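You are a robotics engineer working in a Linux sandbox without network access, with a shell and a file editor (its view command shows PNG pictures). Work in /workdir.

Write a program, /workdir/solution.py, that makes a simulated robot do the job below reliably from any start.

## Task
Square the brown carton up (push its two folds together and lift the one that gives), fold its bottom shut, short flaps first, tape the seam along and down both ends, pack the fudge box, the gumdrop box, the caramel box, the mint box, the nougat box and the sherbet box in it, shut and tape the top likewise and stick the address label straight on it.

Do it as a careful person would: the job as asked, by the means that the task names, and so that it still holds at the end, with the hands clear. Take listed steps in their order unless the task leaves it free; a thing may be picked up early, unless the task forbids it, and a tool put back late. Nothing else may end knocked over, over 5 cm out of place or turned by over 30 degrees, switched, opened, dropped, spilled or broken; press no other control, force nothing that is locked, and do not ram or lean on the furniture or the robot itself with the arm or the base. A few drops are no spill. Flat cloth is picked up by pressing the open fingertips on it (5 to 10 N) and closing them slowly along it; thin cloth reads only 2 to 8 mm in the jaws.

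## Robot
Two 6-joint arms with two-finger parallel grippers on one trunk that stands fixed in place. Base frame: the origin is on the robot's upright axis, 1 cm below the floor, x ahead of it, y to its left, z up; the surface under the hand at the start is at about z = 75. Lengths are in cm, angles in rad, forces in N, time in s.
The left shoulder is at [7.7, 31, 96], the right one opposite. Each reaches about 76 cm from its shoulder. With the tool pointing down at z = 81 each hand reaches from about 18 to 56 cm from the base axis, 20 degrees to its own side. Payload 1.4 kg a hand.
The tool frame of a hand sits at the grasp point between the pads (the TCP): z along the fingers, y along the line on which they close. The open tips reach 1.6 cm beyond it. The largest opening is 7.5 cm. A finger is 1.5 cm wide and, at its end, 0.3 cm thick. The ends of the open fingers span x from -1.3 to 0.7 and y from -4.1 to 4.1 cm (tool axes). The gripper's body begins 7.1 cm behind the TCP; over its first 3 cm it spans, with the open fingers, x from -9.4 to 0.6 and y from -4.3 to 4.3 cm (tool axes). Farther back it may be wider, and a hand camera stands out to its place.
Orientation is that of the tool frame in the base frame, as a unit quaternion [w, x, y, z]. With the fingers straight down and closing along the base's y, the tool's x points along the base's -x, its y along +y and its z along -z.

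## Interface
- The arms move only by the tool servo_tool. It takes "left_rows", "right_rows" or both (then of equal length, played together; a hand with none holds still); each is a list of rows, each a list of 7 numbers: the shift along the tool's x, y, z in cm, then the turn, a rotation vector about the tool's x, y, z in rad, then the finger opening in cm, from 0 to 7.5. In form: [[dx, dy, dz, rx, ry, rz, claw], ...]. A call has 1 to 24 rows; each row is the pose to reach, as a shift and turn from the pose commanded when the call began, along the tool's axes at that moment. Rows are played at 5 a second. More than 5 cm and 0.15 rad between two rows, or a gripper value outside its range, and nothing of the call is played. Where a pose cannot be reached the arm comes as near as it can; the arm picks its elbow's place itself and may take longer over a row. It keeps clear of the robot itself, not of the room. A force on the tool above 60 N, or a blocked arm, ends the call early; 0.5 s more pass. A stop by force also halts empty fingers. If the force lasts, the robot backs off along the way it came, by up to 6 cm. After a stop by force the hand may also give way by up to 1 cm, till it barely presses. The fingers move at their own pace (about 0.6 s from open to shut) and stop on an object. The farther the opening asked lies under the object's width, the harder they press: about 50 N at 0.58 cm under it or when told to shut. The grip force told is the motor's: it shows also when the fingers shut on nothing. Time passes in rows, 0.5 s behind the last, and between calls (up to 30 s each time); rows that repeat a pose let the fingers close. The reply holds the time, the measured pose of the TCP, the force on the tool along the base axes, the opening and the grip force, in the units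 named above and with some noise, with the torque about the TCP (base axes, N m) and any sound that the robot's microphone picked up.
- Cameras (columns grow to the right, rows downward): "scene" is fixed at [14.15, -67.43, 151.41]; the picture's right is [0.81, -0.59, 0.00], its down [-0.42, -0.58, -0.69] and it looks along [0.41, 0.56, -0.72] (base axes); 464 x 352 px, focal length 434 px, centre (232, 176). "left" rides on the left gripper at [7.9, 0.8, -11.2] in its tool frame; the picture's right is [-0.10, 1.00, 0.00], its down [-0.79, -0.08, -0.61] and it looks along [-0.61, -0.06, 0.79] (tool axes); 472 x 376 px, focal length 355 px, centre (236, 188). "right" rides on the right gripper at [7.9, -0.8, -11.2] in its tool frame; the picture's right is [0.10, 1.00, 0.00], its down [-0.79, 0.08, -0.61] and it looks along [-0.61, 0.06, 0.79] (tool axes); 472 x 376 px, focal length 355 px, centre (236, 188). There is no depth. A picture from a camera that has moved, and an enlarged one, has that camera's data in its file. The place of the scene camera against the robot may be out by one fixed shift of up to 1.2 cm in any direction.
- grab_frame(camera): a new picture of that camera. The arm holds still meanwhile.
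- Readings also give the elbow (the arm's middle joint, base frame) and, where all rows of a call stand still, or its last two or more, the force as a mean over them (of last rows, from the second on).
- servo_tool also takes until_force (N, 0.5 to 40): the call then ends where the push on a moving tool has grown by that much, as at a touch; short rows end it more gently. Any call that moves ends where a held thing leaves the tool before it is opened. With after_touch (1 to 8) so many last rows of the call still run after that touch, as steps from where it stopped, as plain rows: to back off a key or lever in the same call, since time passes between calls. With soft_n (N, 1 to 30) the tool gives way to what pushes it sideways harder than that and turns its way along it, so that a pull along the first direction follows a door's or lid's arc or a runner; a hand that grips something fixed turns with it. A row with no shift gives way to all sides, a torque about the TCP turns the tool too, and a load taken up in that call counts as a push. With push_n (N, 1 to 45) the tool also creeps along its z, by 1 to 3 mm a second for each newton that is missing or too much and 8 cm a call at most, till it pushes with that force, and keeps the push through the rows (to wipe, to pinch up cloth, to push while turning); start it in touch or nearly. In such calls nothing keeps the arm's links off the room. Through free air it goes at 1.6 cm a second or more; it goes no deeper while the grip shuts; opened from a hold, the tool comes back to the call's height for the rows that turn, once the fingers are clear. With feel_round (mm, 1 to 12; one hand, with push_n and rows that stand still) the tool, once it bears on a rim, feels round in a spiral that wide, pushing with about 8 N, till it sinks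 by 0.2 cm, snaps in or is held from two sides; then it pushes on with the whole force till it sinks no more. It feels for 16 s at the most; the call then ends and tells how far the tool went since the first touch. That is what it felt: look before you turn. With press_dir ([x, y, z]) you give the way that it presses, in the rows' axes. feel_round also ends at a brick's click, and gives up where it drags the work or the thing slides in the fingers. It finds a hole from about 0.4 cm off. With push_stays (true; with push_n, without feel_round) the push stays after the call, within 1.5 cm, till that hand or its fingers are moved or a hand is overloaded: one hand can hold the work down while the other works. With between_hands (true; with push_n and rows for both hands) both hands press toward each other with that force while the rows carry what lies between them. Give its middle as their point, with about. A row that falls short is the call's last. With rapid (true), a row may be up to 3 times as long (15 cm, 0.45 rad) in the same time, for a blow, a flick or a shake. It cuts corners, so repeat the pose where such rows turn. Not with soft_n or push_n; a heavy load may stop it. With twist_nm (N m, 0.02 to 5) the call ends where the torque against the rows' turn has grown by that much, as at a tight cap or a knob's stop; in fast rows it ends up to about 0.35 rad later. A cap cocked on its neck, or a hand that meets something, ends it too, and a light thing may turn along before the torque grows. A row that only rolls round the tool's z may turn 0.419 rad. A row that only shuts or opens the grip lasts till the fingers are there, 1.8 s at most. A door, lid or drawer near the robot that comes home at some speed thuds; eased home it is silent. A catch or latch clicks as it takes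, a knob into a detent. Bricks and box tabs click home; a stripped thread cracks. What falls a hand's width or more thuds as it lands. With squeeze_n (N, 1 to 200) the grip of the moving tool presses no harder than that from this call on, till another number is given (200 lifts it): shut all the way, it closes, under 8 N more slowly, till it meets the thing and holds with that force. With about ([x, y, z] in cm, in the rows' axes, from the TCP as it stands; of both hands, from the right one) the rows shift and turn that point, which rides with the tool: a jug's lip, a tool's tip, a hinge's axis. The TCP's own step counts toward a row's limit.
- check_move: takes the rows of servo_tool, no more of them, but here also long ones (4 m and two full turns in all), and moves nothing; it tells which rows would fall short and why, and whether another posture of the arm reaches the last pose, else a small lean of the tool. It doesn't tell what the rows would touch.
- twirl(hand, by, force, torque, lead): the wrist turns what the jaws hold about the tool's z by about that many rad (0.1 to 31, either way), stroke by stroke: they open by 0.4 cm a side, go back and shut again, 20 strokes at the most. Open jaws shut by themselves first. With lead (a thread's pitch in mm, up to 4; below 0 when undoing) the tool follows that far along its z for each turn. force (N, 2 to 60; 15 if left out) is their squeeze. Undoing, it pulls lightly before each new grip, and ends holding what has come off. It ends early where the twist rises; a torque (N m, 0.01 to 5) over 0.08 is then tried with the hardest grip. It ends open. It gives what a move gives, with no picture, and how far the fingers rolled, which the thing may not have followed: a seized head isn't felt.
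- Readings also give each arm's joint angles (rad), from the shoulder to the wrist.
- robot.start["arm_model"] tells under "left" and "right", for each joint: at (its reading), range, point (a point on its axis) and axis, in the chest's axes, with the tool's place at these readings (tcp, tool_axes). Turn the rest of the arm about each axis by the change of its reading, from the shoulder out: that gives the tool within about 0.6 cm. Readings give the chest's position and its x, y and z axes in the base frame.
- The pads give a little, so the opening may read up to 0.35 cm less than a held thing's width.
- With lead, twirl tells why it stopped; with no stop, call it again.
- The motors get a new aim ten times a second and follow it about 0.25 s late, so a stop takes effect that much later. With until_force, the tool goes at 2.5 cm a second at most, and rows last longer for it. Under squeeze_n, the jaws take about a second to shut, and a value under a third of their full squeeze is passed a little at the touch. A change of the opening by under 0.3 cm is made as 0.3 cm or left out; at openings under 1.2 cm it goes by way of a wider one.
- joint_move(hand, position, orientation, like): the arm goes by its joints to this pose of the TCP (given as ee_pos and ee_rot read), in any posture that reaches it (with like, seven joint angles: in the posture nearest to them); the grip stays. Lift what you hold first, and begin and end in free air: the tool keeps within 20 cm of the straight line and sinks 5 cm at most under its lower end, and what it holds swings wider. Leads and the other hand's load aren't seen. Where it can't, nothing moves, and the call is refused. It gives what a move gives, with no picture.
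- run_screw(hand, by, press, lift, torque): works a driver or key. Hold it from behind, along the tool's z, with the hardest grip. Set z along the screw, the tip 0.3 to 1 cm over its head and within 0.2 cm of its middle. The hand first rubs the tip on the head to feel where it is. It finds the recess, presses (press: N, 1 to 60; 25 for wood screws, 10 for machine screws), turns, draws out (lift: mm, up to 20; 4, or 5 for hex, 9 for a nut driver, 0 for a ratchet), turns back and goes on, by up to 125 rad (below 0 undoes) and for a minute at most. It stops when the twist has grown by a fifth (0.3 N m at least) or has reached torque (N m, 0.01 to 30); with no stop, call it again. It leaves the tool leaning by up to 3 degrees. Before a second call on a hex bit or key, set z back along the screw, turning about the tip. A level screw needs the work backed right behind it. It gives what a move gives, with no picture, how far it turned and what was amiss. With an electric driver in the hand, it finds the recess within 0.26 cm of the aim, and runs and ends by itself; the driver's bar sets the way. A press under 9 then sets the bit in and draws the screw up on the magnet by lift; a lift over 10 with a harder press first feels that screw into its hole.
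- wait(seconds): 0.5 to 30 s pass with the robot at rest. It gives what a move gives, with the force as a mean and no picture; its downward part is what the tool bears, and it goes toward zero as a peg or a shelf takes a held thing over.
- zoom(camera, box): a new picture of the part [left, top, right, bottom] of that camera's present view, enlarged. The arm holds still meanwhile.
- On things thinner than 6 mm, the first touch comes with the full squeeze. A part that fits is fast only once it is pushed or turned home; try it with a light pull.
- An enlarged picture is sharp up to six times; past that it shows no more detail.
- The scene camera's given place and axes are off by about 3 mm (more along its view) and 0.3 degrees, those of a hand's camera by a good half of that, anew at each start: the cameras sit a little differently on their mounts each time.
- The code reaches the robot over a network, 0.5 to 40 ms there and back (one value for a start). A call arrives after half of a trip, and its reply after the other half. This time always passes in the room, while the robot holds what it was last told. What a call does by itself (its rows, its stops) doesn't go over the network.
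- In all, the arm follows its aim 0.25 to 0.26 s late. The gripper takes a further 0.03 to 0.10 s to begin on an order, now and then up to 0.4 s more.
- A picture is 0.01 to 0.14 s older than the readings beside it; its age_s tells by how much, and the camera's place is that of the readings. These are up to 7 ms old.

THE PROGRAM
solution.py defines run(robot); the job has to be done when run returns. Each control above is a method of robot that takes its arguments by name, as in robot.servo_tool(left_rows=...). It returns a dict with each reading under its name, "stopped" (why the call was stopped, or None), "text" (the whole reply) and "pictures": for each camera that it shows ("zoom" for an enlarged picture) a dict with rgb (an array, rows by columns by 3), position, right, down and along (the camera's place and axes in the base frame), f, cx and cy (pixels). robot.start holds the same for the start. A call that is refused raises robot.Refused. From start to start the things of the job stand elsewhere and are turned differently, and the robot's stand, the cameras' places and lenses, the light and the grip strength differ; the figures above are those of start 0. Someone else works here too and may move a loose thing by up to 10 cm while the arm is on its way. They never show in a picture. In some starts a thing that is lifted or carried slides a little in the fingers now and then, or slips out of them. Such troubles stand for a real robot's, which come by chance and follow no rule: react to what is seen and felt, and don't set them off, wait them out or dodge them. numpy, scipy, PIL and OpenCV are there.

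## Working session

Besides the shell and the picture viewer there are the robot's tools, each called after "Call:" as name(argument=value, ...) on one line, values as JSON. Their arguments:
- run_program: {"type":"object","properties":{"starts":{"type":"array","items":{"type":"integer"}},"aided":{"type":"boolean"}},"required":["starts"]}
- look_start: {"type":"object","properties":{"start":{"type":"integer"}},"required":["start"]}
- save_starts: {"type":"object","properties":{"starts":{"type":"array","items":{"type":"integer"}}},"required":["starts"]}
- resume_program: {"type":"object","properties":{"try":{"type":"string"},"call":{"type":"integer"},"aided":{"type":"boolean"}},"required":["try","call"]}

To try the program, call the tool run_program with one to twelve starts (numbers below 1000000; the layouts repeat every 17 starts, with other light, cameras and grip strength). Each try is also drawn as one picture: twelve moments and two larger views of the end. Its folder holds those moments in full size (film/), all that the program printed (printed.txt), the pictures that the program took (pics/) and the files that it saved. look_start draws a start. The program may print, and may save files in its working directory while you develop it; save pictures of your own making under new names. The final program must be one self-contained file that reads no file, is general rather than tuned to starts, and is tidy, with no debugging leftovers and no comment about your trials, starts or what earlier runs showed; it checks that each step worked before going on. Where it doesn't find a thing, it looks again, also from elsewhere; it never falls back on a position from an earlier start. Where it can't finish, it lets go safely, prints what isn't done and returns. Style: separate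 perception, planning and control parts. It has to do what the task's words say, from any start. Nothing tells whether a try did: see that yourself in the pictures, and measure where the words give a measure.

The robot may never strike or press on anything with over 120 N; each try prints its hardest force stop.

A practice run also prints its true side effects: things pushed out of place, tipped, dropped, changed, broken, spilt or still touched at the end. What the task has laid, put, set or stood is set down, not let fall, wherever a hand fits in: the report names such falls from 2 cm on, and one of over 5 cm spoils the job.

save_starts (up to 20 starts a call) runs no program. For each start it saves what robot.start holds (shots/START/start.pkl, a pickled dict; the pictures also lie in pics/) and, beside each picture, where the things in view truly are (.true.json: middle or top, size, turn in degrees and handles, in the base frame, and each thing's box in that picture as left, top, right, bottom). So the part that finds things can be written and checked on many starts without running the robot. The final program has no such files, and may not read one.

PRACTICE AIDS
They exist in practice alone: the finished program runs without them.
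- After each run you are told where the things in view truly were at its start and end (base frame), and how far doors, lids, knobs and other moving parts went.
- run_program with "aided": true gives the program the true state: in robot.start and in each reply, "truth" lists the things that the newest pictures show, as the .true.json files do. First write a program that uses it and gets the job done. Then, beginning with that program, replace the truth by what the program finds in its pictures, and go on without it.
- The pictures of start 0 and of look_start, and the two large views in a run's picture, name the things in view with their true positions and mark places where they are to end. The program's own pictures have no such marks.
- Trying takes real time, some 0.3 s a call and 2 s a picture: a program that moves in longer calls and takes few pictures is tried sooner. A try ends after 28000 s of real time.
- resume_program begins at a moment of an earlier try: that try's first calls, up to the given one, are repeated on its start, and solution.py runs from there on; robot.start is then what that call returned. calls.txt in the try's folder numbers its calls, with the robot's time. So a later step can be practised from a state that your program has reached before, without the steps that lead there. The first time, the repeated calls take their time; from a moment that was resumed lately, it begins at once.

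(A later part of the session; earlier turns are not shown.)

```bash
cd /workdir && grep -v "draw_back\|sync" runs/119_start194/log.txt | grep -n "gumdrop\|Trying\|^#\|heard" | cut -c1-170 | head -50; grep -v "draw_back" runs/119_start194/log.txt | sed -n '/^ *2[34][0-9] gumdrop/,/^ *3[12][0-9] /p' | cut -c1-170 | head -50
```

```text
1:#0 look over the  @83 35s
7:#1 lay the tape g @103 2s
48:Trying again: a move was cut short (stopped in row 1 (left hand): the held thing left the tool; the commanded pose is now the measured one)
59:Trying again: a move was cut short (stopped in row 8 (left hand): the held thing left the tool; the commanded pose is now the measured one)
83:#2 make room for  @396 20s
108:#3 square the car @454 4s
114:#4 stand it botto @474 2s
135:#5 fold the short @541 6s
155:#6 fold the long  @605 5s
183:   [652] heard: snap
193:#7 tape the botto @675 4s
199:#8 lay the carton @696 1s
205:#9 stand it on it @714 1s
215:#10 spread the top @738 2s
228:#11 pack the fudge @777 3s
229:   782 gumdrop (23.5,27.2,70) [8.1 5.2 2.9] (array([-0.6,  0.1, -0. ]), 0, [5.2, 8.1, 2.9])
230:   787 gumdrop (23.4,27.2,70) [8.2 5.2 2.9] (array([-0.6,  0. , -0. ]), 0, [5.2, 8.1, 2.9])
232:   [793] heard: thud
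235:Trying again: the box is not to be seen
238:Trying again: the box is not to be seen
241:Trying again: the box is not to be seen
244:Trying again: the box is not to be seen
247:   874 gumdrop (49.6,29.8,169) [8.5 3.  5.4] (array([ 11. , -64.7,  75.2]), 81, [5.2, 8.1, 2.9])
252:Trying again: the fingers do not meet the gumdrop box
255:Trying again: the box is not to be seen
258:Trying again: the box is not to be seen
261:FAILED pack the gumdrop box 999 Trouble('the box is not to be seen') look_for:2286 < look_at_box:2306 < g:3516 < g:3550 < pack_box:3174
```

```bash
cd /workdir && grep -v "draw_back\|sync\|let_go\|lower" runs/119_start195/log.txt | sed -n '/^#10/,/^#17/p' | grep " in: \|^#\|pack_box\|gripped\|) \[" | cut -c1-200 | head -60
```

```text
#10 spread the top @860 1s
   865 fudge (46.9,35.1,-173) [5.7 3.7 8.7] (array([-0. ,  0.3, -0. ]), -89, [5.6, 8.6, 3.7])
   927 gripped [(3.65, 5.8), (7.51, 0.0)]
   930 . pack_box:14 | l tip 7.4 1.4 9.1 lag 1.4 0.4 1.9 F -0 -1 -1 g3.6/6
   931 . pack_box:17 | l tip 9.1 1.9 7.0 lag 1.1 0.2 1.1 F -1 1 1 g3.6/6
   933 . pack_box:20 | l tip 5.2 0.4 22.2 lag 0.1 0.1 0.1 F -3 0 -2 g4.6/0
   937 in: f[ 9.   3.  -0.2]-90/90
#11 pack the fudge @937 3s
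   942 gumdrop (34.8,37.9,16) [8.4 5.4 3. ] (array([-0.1,  0.2, -0.1]), 1, [5.4, 8.4, 3.0])
   965 gripped [(5.39, 4.8), (7.51, 0.1)]
   968 . pack_box:14 | l tip 0.8 -3.3 4.7 lag 0.3 0.0 0.6 F -1 -0 -1 g5.4/4
   969 . pack_box:17 | l tip 1.1 -3.3 2.8 lag 0.1 0.1 -1.0 F -1 -1 8 g5.4/4
   971 . pack_box:20 | l tip -0.2 -1.9 21.9 lag 0.0 0.1 -0.0 F 5 0 1 g6.4/0
   975 in: f[ 9.   3.1 -0.2]-90/90 g[ 0.6 -3.4 -3. ]-1/0
#12 pack the gumdr @975 2s
   980 caramel (58.7,34.9,-152) [8.1 5.4 3.5] (array([ 0. ,  0.3, -0.1]), 1, [5.4, 8.1, 3.5])
   1001 gripped [(5.57, 3.0), (7.51, 0.0)]
   1014 caramel (57.8,34.8,-160) [8.  5.3 3.5] (array([ 0.3,  0.3, -0.1]), 1, [5.4, 8.1, 3.5])
   1035 gripped [(5.39, 4.4), (7.51, 0.0)]
   1038 . pack_box:14 | l tip 7.5 -3.4 4.9 lag 0.7 0.2 0.6 F -1 1 0 g5.4/4
   1039 . pack_box:17 | l tip 9.1 -3.3 3.9 lag -0.1 0.2 -1.9 F -5 -1 9 g5.5/6
   1041 . pack_box:20 | l tip 5.1 -1.7 21.9 lag 0.1 0.0 0.3 F -4 0 -2 g6.5/0
   1045 in: f[ 8.7  4.2 -0.2]76/90 g[ 0.5 -3.5 -3. ]-1/0 c[ 7.7 -3.2 -1.1]2/28
#13 pack the caram @1045 4s
   1050 mint (39.2,30.2,25) [7.6 4.9 2.4] (array([-0. ,  0.2, -0. ]), 1, [4.9, 7.6, 2.4])
   1071 gripped [(4.84, 4.3), (7.51, 0.0)]
   1074 . pack_box:14 | l tip 1.6 3.0 5.5 lag 0.3 -0.0 0.4 F 0 -0 -0 g4.8/4
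   1075 . pack_box:17 | l tip 1.8 3.1 2.8 lag 0.4 -0.1 -0.6 F -2 1 4 g4.8/4
   1077 . pack_box:20 | l tip -0.3 1.7 21.8 lag 0.2 -0.1 0.2 F 7 -1 2 g5.9/0
   1081 in: f[ 8.7  4.2 -0.2]76/90 g[ 0.4 -3.4 -3. ]-1/0 c[ 7.7 -3.2 -1.1]2/28 m[ 0.3  3.2 -3.5]1/3
#14 pack the mint  @1081 2s
   1086 nougat (60.5,24.5,173) [8.6 4.8 3. ] (array([ 0.1,  0.3, -0.1]), -1, [4.8, 8.6, 3.0])
   1109 gripped [(4.76, 4.5), (7.51, 0.0)]
   1112 . pack_box:14 | l tip 6.5 2.8 10.7 lag 1.1 0.1 1.4 F -2 -1 -2 g4.8/4
   1113 . pack_box:17 | l tip 7.9 3.0 10.1 lag 0.7 0.1 1.0 F 2 1 0 g4.7/4
   1115 . pack_box:20 | l tip 3.1 1.6 22.1 lag 0.1 -0.1 0.1 F -1 1 -1 g5.7/0
   1119 in: f[ 8.7  4.2 -0.2]76/90 g[ 0.4 -3.4 -3. ]-1/0 c[ 7.7 -3.2 -1.1]2/28 m[ 0.3  3.2 -3.5]1/3 n[7.1 3.2 5.6]-1/0
#15 pack the nouga @1119 2s
   1124 sherbet (51.2,26.0,-6) [7.9 5.2 3.3] (array([ 0.1,  0.2, -0.1]), 0, [5.2, 7.8, 3.2])
   1145 gripped [(5.19, 4.7), (7.51, 0.1)]
   1148 . pack_box:14 | l tip 8.2 -3.1 7.3 lag -0.3 -0.1 -0.4 F 0 1 2 g5.2/3
   1149 . pack_box:17 | l tip 8.9 -3.3 6.5 lag -1.3 -0.0 -1.6 F 0 -1 5 g5.2/4
   1151 . pack_box:20 | l tip 5.1 -1.7 21.9 lag 0.1 0.0 0.3 F 1 -0 -2 g6.2/0
   1155 in: f[ 8.7  4.1 -0.2]77/90 g[-0.2 -3.2 -3. ]2/0 c[ 6.9 -1.9 -1. ]-18/24 m[ 0.3  3.1 -3.5]1/3 n[7.  5.2 5.6]-12/0 s[ 7.9 -3.4  2.3]1/24
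#16 pack the sherb @1155 2s
#17 fold the short @1249 11s
```

```bash
cd /workdir && ls && wc -l src/*.py
```

```text
S.py
__pycache__
build
dev.json
dm
dry.py
dry2.py
dryr.py
dv.py
ed.py
exp
fake.py
lg
lk.py
mk
mont.py
pics
runs
shots
show
solution.py
src
start0
tmp
   163 src/a_geometry.py
   145 src/b_arm.py
   264 src/c_things.py
   234 src/d_vision.py
   100 src/d_w_calib.py
   251 src/e_find.py
   174 src/f_planning.py
   576 src/g_plans.py
   200 src/h_control.py
   282 src/i_eyes.py
  1064 src/j_job.py
   166 src/z_dev.py
  3619 total
```

```bash
cd /workdir && ./show tape_second_half plan_late_hold grip_gently take_box
```

```text
# j_job.py
    def tape_second_half(self):
        hands, carton, radius = self.hands, self.place.carton, Gun.ROLLER_RADIUS
        wall, dip = carton.end + radius, plan_last_dip(hands.arm['right'], carton, self.grasp, self.room())
        stations = np.linspace((2, radius, FIRST_DIP), (0.6 - carton.end, radius, LAST_DIP), 5)
        room = self.gun_room([*stations, (-wall, -TAB, dip)]).plus(carton.blocks())
        self.hold_down('left', plan_late_hold(hands.arm['left'], carton, room), 18, 0, 4)
        for station, press in zip(stations[1:-1], (self.PRESS, 11.5, 10.5)):
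            self.roll((*station, -1, press))
        top = self.roller()[2] - radius
        self.roll((*stations[-1], -1, 9.5))
        self.roll((self.roller()[0], radius, LAST_DIP), (-wall - 0.5, radius, LAST_DIP))
        self.roll((-wall - 0.5, top - 1.7, dip))
        self.roll((-wall, top - 1.7, dip, 5.5, 0.5))
        self.roll((-wall, top + 1 - TAB, dip + 1, 5.5, 1))
        self.roll((-wall, top - TAB, CUTTING_DIP, 5.5, 0.5))
        self.roll((-wall, top - TAB, CUTTING_DIP), (-wall - 3, top - TAB, CUTTING_DIP))
        self.roll((-wall - 4, 8, 70))
        self.lift_off('left', 7)
# g_plans.py
def plan_late_hold(arm, carton, room):
    """A fingertip that steadies the carton while the gun passes; the nearer its middle, the less the carton can turn."""
    for along, across in ((-2, 5.5), (-4, 6), (-6, 6.5)):
        with contextlib.suppress(NoWay):
            return plan_hold(arm, carton.point(along, across, carton.top), room, 18, 4, least=-0.4)
    return plan_hold(arm, carton.point(-8, 6.8, carton.top), room, 18, 4, least=-0.4)
# h_control.py
    def grip_gently(self, hand, *widths):
        """Take hold of thin card whose width is in about this range; gives whether the fingers met it.

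        The jaws close by steps of 0.3 cm, and a whole step into the card would crush it. So single steps are taken
        from ever narrower openings till one ends in a light squeeze, which is then kept up.
        """
        start = min(OPEN - 0.4, max(widths) + 0.8)
        while start > min(widths) - 0.6:
            self.gap[hand] = start
            self.send({hand: [self.sent[hand]] * 2}, gaps=[start + 0.4, start])
            start = min(start, self.opening(hand) + 0.02)
            self.grip(**{hand: self.opening(hand) - 0.21})
            force = self.reading[f'{hand}_finger_force']
            if force > GENTLE + 0.3:
                self.grip(GENTLE, **{hand: 0})
                return True
            start -= np.clip((GENTLE + 1 - force) / 38, 0.03, 0.1)
        return False
# j_job.py
    def take_box(self, name, hand, pick):
        hands, box = self.hands, self.place.boxes[name]
        self.hover_alone(hand, shift(z=6) @ pick, OPEN)
        if not self.eyes.still_there(self.eyes.view(hand), box, lambda view: like_box(view, name, box.place)):
            raise Trouble(f'the {name} box has been moved')
        if hands.lower(hand, pick, [4.8, 4.1, 3.6, 0]) > 1.3:
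            raise Trouble(f'a finger has come down on the {name} box')
        if not hands.grip_gently(hand, box.width_in(pick), np.median(box.size)):
            raise Trouble(f'the fingers do not meet the {name} box')
        hands.move(**{hand: shift(z=6) @ pick}, step=1.2)
        if not -1 < hands.opening(hand) - box.size[1] < 1.4:
            hands.move(**{hand: pick}, step=1.2)
            raise Trouble(f'the {name} box is not well in the hand')
```

```bash
cd /workdir && cat src/h_control.py
```

```text
# =============================================================================================
# Control: driving the two arms
# =============================================================================================

class Hands:
    """Moves the tools to true poses; the arm models turn these into what the motors should read."""

    def __init__(self, robot):
        self.robot = robot
        self.reading = dict(robot.start)
        self.ideal = {hand: Arm(hand) for hand in HANDS}
        self.arm = dict(self.ideal)
        self.order = {hand: self.read_pose(hand) for hand in HANDS}
        self.sent = dict(self.order)
        self.sense = dict.fromkeys(HANDS, np.zeros(6))
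        self.gap = dict.fromkeys(HANDS, OPEN)
        self.load = dict.fromkeys(HANDS)
        self.pinching = dict.fromkeys(HANDS, False)
        self.holding_down = dict.fromkeys(HANDS, False)
        self.adrift = set()

    def call(self, control, **arguments):
        try:
            reply = getattr(self.robot, control)(**arguments)
        except self.robot.Refused as refusal:
            raise Trouble(f'{control} was refused: {refusal}') from refusal
        self.reading.update(reply)
        return reply

    def read_pose(self, hand):
        w, x, y, z = self.reading[f'{hand}_ee_rot']
        return pose(self.reading[f'{hand}_ee_pos'], Rotation.from_quat([x, y, z, w]).as_matrix())

    def joints(self, hand):
        return self.ideal[hand].solve(self.read_pose(hand))[0]

    def ordered_joints(self, hand):
        return self.ideal[hand].solve(self.order[hand])[0]

    def tool(self, hand):
        return self.arm[hand].tool(self.joints(hand))

    def fingertip(self, hand):
        return apply(self.tool(hand), FINGERTIP)

    def opening(self, hand):
        return self.reading[f'{hand}_finger_gap']

    def holds(self, hand):
        """Whether the fingers, told once more to shut, still meet something thick."""
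        self.play({hand: [self.order[hand]] * 8})
        return self.opening(hand) > 1

    def busy(self, hand):
        return self.pinching[hand] or self.holding_down[hand]

    def balls(self, hand):
        """They cover the arm as it is and as it is aimed, since the robot keeps the aims of its arms apart."""
        middles, radii = self.arm[hand].balls(np.array([self.joints(hand), self.ordered_joints(hand)]), self.opening(hand), self.load[hand])
        return np.vstack(middles), np.tile(radii, 2)

    def pressing(self, hand, tool, force):
        return self.arm[hand].exerting(tool, (force, FINGERTIP))

    def wait(self, seconds):
        self.call('wait', seconds=seconds)

    def move(self, step=3., turn=0.13, **goals):
        """Straight through the poses given for each hand, by at most `step` and `turn` a row."""
        corners = {hand: [self.order[hand]] for hand in goals}
        for hand, tools in goals.items():
            joints, margins = self.arm[hand].solve(np.reshape(tools, (-1, 4, 4)))
            if margins.min() < -0.15:
                raise Trouble(f'a pose is out of the {hand} arm\'s reach')
            corners[hand] += list(self.ideal[hand].tool(np.clip(joints, *JOINT_RANGE)))
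        self.play(in_steps(corners, step, turn))

    def lower(self, hand, tool, heights):
        """Down by way of these heights over the pose, making up for what the hand strays; gives how high it stays."""
        trim = np.zeros(3)
        for goal in shift(z=heights) @ tool:
            self.move(**{hand: pose(trim) @ goal}, step=1.2)
            miss = place_of(goal - self.tool(hand))
            trim = np.clip(trim + miss, -1.5, 1.5)
        return -miss[2]

    def insist(self, **goals):
        """A move of open fingers. The robot stops it if card that was between both pads comes free; it then goes on."""
        try:
            self.move(**goals)
        except Trouble as trouble:
            if 'left the tool' not in str(trouble):
                raise
            self.move(**goals)

    def play(self, paths, **options):
        aims = {}
        for hand, path in paths.items():
            aims[hand], self.sense[hand] = self.ideal[hand].leading(np.array([self.order[hand], *path]), self.sense[hand])
            aims[hand][0] = self.sent[hand]
        aims = in_steps(aims, 4.95, 0.148)
        count = len(next(iter(aims.values())))
        for batch in np.array_split(np.arange(count), -(-count // 24)):
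            self.send({hand: [poses[index] for index in batch] for hand, poses in aims.items()}, **options)
        self.order.update({hand: path[-1] for hand, path in paths.items()})

    def send(self, aims, gaps=None, **options):
        reply = self.call('servo_tool', **options, **{f'{hand}_rows': self.rows(hand, aims[hand], gaps) for hand in aims})
        self.adrift.update(hand for hand in HANDS if reply['stopped'] or f'{hand} hand out of reach' in reply['text'])
        self.sent.update({hand: aims[hand][-1] for hand in aims})
        if reply['stopped']:
            for hand in aims:
                self.count_from(hand, self.read_pose(hand))
            raise Trouble(f'a move was cut short ({reply["stopped"]})')

    def count_from(self, hand, order):
        self.order[hand], self.sent[hand], self.sense[hand] = order, order, np.zeros(6)

    def aim_anew(self, hand, order):
        """After a stop or a shortfall, the pose from which the robot counts its rows is not known. This sets it."""
        x, y, z, w = Rotation.from_matrix(order[:3, :3]).as_quat().tolist()
        self.count_from(hand, self.read_pose(hand))
        with contextlib.suppress(Trouble):
            if not self.call('joint_move', hand=hand, position=place_of(order).tolist(), orientation=[w, x, y, z])['stopped']:
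                self.count_from(hand, order)
                self.adrift.remove(hand)

    def rows(self, hand, aims, gaps):
        start = self.sent[hand]
        return [[*apply(inverse(start), place_of(aim)).round(4).tolist(), *turn_between(start, aim).round(6).tolist(), float(gap)]
                for aim, gap in zip(aims, gaps or itertools.repeat(self.gap[hand]))]

    def grip(self, squeeze=200, **gaps):
        gaps = {hand: gap for hand, gap in gaps.items() if gap != self.gap[hand]}
        if gaps:
            self.gap.update(gaps)
            self.play({hand: [self.order[hand]] for hand in gaps}, squeeze_n=squeeze)

    def grip_gently(self, hand, *widths):
        """Take hold of thin card whose width is in about this range; gives whether the fingers met it.

        The jaws close by steps of 0.3 cm, and a whole step into the card would crush it. So single steps are taken
        from ever narrower openings till one ends in a light squeeze, which is then kept up.
        """
        start = min(OPEN - 0.4, max(widths) + 0.8)
        while start > min(widths) - 0.6:
            self.gap[hand] = start
            self.send({hand: [self.sent[hand]] * 2}, gaps=[start + 0.4, start])
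            start = min(start, self.opening(hand) + 0.02)
            self.grip(**{hand: self.opening(hand) - 0.21})
            force = self.reading[f'{hand}_finger_force']
            if force > GENTLE + 0.3:
                self.grip(GENTLE, **{hand: 0})
                return True
            start -= np.clip((GENTLE + 1 - force) / 38, 0.03, 0.1)
        return False

    def pinch(self, hand):
        self.pinching[hand] = True
        self.grip(**{hand: 0})

    def unpinch(self, hand, clear):
        self.grip(**{hand: PINCH_GAP})
        self.pinching[hand] = False
        self.move(**{hand: clear}, step=2)

    def draw_back(self, hand, distance, way=None):
        """Along the fingers or the given way, as far as the arm can."""
        tool = self.tool(hand)
        tools = pose(np.outer(np.linspace(0, distance, 9), -tool[:3, 2] if way is None else unit(way))) @ tool
        self.move(**{hand: tools[max(0, np.cumprod(self.arm[hand].solve(tools)[1] > -0.02).sum() - 1)]}, step=2)

    def travel(self, hand, goal, room, step=4.5):
        """To a tool pose or a posture, round whatever is in the room."""
        arm = self.arm[hand]
        if goal.ndim == 2:
            goal, margin = arm.solve(goal)
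            if margin < -0.03:
                raise Trouble(f'a goal is out of the {hand} arm\'s reach')
        if hand in self.adrift:
            self.aim_anew(hand, self.read_pose(hand))
        start, goal = np.clip([self.ordered_joints(hand), goal], *JOINT_RANGE)
        if np.abs(goal - start).max() < 0.003:
            return
        room = replace(room, balls=self.balls(OTHER[hand]))
        poses = self.ideal[hand].tool(plan_route(arm, start, goal, room, self.opening(hand), self.load[hand]))
        path = [poses[0]]
        for before, after in zip(poses, poses[1:]):
            if norm(place_of(after) - place_of(path[-1])) > step or norm(turn_between(path[-1], after)) > 0.032 * step:
                path.append(before)
        self.play({hand: path[1:] + [poses[-1]]})
        miss = norm(place_of(poses[-1] - self.read_pose(hand)))
        if miss > 2.5 and self.load[hand] is None:
            self.adrift.add(hand)
        if hand in self.adrift:
            if miss > 4:
                raise Trouble(f'the {hand} arm fell short of its goal')
            self.aim_anew(hand, poses[-1])
```

```bash
cd /workdir && ./show Worker BoxHandler
```

```text
# j_job.py
class Worker:
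    """What all steps share: the workplace, the hands and eyes, and ways to try a thing again."""

    def __init__(self, robot):
        self.place = Workplace()
        self.hands = Hands(robot)
        self.eyes = Eyes(self.hands, self.place)
        self.spot = self.packing_spot = self.top_spot = None
        self.tried = collections.Counter()

    def room(self, *without):
        return room_of(self.place, *without)

    def room_for(self, hand, *without):
        """The room with the other arm in it, if that has to stay where it is."""
        other = OTHER[hand]
        return replace(self.room(*without), balls=self.hands.balls(other) if self.hands.busy(other) else ())

    def give_way(self, hand, tools):
        """Take an idle hand out of the way of the other one's poses."""
        hands = self.hands
        if not hands.busy(hand) and Room(0, balls=hands.balls(hand)).apart(*hands.arm[OTHER[hand]].swept(tools)).min() < 6:
            hands.travel(hand, ASIDE[hand], self.room())

    def until(self, done, act, look=lambda: None, tries=3):
        """Act and look until the check is met; after trouble, let go and begin again from what is then seen."""
        trouble = None
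        for _ in range(tries):
            if done():
                return
            try:
                act()
            except Trouble as caught:
                trouble = caught
                print(f'Trying again: {trouble}')
                self.let_go()
            look()
        if not done():
            raise trouble or Trouble('it did not work in several tries')

    def persist(self, act):
        """The same for an action that checks itself; gives its result."""
        results = []
        self.until(lambda: results, lambda: results.append(act()))
        return results[0]

    def let_go(self, which=HANDS):
        """Stop pushing, open the fingers and draw the hands back. A hand that still carries something keeps it."""
        hands = self.hands
        for hand in which:
            if hands.load[hand] is None:
                with contextlib.suppress(Trouble):
                    hands.move(**{hand: hands.tool(hand)})
                    if hands.opening(hand) > 0.1 or hands.pinching[hand]:
                        hands.grip(**{hand: min(OPEN, hands.opening(hand) + 3)})
                    hands.draw_back(hand, 6, UP - 2 * hands.tool(hand)[:3, 2])
                hands.pinching[hand] = hands.holding_down[hand] = False

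    def hold_down(self, hand, tool, force, gap, height):
        """Come down from the height, and keep pressing at this pose."""
        hands = self.hands
        hands.grip(**{hand: gap})
        hands.travel(hand, shift(z=height) @ tool, self.room())
        hands.move(**{hand: shift(z=height - 0.5) @ tool})
        tool = pose(place_of(tool - hands.tool(hand)) * [1, 1, 0]) @ tool
        hands.holding_down[hand] = True
        hands.move(**{hand: [hands.pressing(hand, shift(z=part * height) @ tool, -share * force * UP)
                             for part, share in ((0.5, 0), (0, 0.4), (0, 1))]}, step=1)

    def lift_off(self, hand, height):
        """Stop holding something down."""
        hands, tool = self.hands, self.hands.tool(hand)
        if hands.holding_down[hand]:
            hands.move(**{hand: tool}, step=2)
            hands.draw_back(hand, height, UP - 0.4 * tool[:3, 2])
            hands.holding_down[hand] = False

    def hover_alone(self, hand, tool, gap):
        """Bring one hand to this pose and opening, with the other one out of the way."""
        hands = self.hands
        hands.travel(OTHER[hand], REST[OTHER[hand]], self.room())
        hands.grip(**{hand: gap})
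        hands.travel(hand, tool, self.room())

    def nudge(self, hand, goal, tools):
        """Push a thing to its goal, as planned; gives that goal."""
        self.hover_alone(hand, tools[0], 0)
        self.hands.lower(hand, tools[1], [2.5, 0])
        self.hands.move(**{hand: tools[2:]}, step=0.8)
        return goal

    def survey(self):
        self.eyes.survey()
        self.spot, self.top_spot = (plan_closing_spot(self.hands.arm, self.place, upright) for upright in (False, True))
        self.packing_spot = plan_packing_spot(self.hands.arm, self.place)

    def clear_hands(self):
        for hand in HANDS:
            self.hands.travel(hand, REST[hand], self.room())
# j_job.py
class BoxHandler(Worker):
    """Moves the boxes of sweets."""
    BEAR = 3.5      # how hard a fingertip presses on a box: it is of thin card

    def room_round(self, box):
        """The light carton gets a wide berth, as a mere brush would shift it or bend a flap."""
        carton = self.place.carton
        return self.room(box, carton).plus(carton.blocks(), spare=0 if carton.lying else 1.8)

    def take_box(self, name, hand, pick):
        hands, box = self.hands, self.place.boxes[name]
        self.hover_alone(hand, shift(z=6) @ pick, OPEN)
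        if not self.eyes.still_there(self.eyes.view(hand), box, lambda view: like_box(view, name, box.place)):
            raise Trouble(f'the {name} box has been moved')
        if hands.lower(hand, pick, [4.8, 4.1, 3.6, 0]) > 1.3:
            raise Trouble(f'a finger has come down on the {name} box')
        if not hands.grip_gently(hand, box.width_in(pick), np.median(box.size)):
            raise Trouble(f'the fingers do not meet the {name} box')
        hands.move(**{hand: shift(z=6) @ pick}, step=1.2)
        if not -1 < hands.opening(hand) - box.size[1] < 1.4:
            hands.move(**{hand: pick}, step=1.2)
            raise Trouble(f'the {name} box is not well in the hand')

    @contextlib.contextmanager
    def carrying_box(self, name, hand, pick, load):
        """After trouble on the way the box is put back or, if it has slipped out, expected under the hand."""
        hands, box = self.hands, self.place.boxes[name]
        self.take_box(name, hand, pick)
        hands.load[hand] = load
        try:
            yield
        except Trouble:
            with contextlib.suppress(Trouble):
                if hands.holds(hand):
                    hands.travel(hand, shift(z=5) @ pick, self.room(box), step=3)
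                    hands.move(**{hand: pick}, step=1.2)
            x, y, _ = place_of(hands.tool(hand))
            self.place.boxes[name] = self.eyes.lose(replace(box, x=x, y=y, table=self.place.table))
            raise
        finally:
            hands.load[hand] = None

    def move_box(self, name, hand, goals, merits):
        hands, place, box = self.hands, self.place, self.place.boxes[name]
        room = self.room_round(box)
        index, pick, put = plan_transfer(hands.arm[hand], box, goals, merits, room, room, OPEN, neat=False)
        with self.carrying_box(name, hand, pick, box_load(box, inverse(put) @ goals[index])):
            hands.travel(hand, shift(z=5) @ put, self.room(box), step=3)
            if hands.lower(hand, put, [3.5, 0]) > 1.5:
                raise Trouble(f'something lies where the {name} box is to go')
        place.boxes[name] = box.set_at(goals[index])
        hands.grip(**{hand: OPEN})
        hands.move(**{hand: shift(z=5) @ put})

    def nudge_box(self, name):
        self.place.boxes[name] = self.nudge(*plan_box_nudge(self.hands.arm, self.place.boxes[name], self.place))

    def drag_box(self, name):
        hands, box = self.hands, self.place.boxes[name]
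        hand, goal, (hover, *tools, clear) = plan_drag(hands.arm, box, self.place)
        self.hover_alone(hand, hover, 0)
        tools = pose(place_of(hover - hands.tool(hand))) @ np.array(tools)
        hands.move(**{hand: [tools[0], hands.pressing(hand, tools[0], -self.BEAR * UP)]}, step=0.8)
        self.place.boxes[name] = goal
        hands.move(**{hand: hands.pressing(hand, tools[1:], self.BEAR * (0.4 * unit(goal.place - box.place) - UP))}, step=0.8)
        hands.move(**{hand: [tools[-1], clear]}, step=1.2)

    def tow_box(self, name):
        hands, box = self.hands, self.place.boxes[name]
        hand, goal, (hover, pick, *tools, clear) = plan_tow(hands.arm, box, self.place)
        self.hover_alone(hand, hover, OPEN)
        if hands.lower(hand, pick, [3.6, 0]) > 1.3 or not hands.grip_gently(hand, box.width_in(pick), box.size[1]):
            raise Trouble(f'the fingers do not catch the {name} box')
        hands.move(**{hand: tools}, step=0.8)
        self.place.boxes[name] = goal
        hands.grip(**{hand: OPEN})
        hands.move(**{hand: clear})

    def park_box(self, name, busy):
        box = self.place.boxes[name]
        self.move_box(name, 'left', *free_spots(self.hands.arm['left'], box, self.place, busy, self.packing_room(box)))

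    def fetch_box(self, name, busy):
        """Bring a box to where the left hand reaches it well or, failing that, a stage nearer.

        The easiest way is taken; one that has been tried on this box before counts for less.
        """
        arms, place, box = self.hands.arm, self.place, self.eyes.look_at_box(name)
        ways = {'left': lambda: self.park_box(name, busy),
                'right': lambda: self.move_box(name, 'right', *handover_spots(box, place.carton)),
                'drag': lambda: self.drag_box(name),
                'tow': lambda: self.tow_box(name),
                'nudge': lambda: self.nudge_box(name)}
        ease = {**rate_hands(arms, box, place, self.room_round(box)), 'drag': 0.03, 'tow': -0.3, 'nudge': -0.4}
        for way in sorted(ease, key=lambda way: {'drag': 0.35, 'tow': 0.15}.get(way, 0.07) * self.tried[name, way] - ease[way]):
            self.tried[name, way] += 1
            with contextlib.suppress(NoWay):
                return ways[way]()
            self.tried[name, way] -= 1
        raise NoWay(f'there is no way to get at the {name} box')

    def packing_room(self, box):
        """The room in which the box will be picked up for packing."""
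        return self.room(box, self.place.carton).plus(self.packing_spot.blocks(), spare=3.5)

    def lies_well(self, name, busy):
        box = self.place.boxes[name]
        grasps, comfort = rate_picks(self.hands.arm['left'], box, self.packing_room(box), neat=False)
        steep = grasps[:, 2, 2] < -cos(50)
        clear = distance_to([box], busy).min() > 0 or norm(busy - box.place).min() > 3.7
        return clear and box.table < self.place.table + CARD and (comfort[steep] > 0.05).any()

    def gather_boxes(self):
        """Take the boxes off the ground that the carton will need, and bring them within the left hand's reach."""
        place, goal = self.place, plan_squaring_spot(self.place, self.spot)
        ways = [place.carton.moved_to(blend(place.carton.frame, goal.frame, part)) for part in (0, 0.3, 0.6, 1)]
        busy = busy_ground(*((way, (-21, 21), (-14.5, 14.5)) for way in ways[1:]), *((way, (-25, -21), (-5, 3)) for way in ways),
                           (goal, (-25, 5), (-16, 16)), (goal, (-31, -25), (-6, 6)), (self.spot, (-21, 19), (-14, 14)),
                           (plan_rolling_spot(place, self.spot), (-14, 14), (-26, 11)), self.packing_area())
        for name in 2 * sorted(BOXES, key=lambda name: norm(place.boxes[name].place - place_of(self.hands.arm['left'].base))):
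            self.until(lambda: self.lies_well(name, busy), lambda: self.fetch_box(name, busy), self.eyes.check_boxes, tries=20)

    def packing_area(self):
        return self.packing_spot, (-20, 19), (-14, 11)
```

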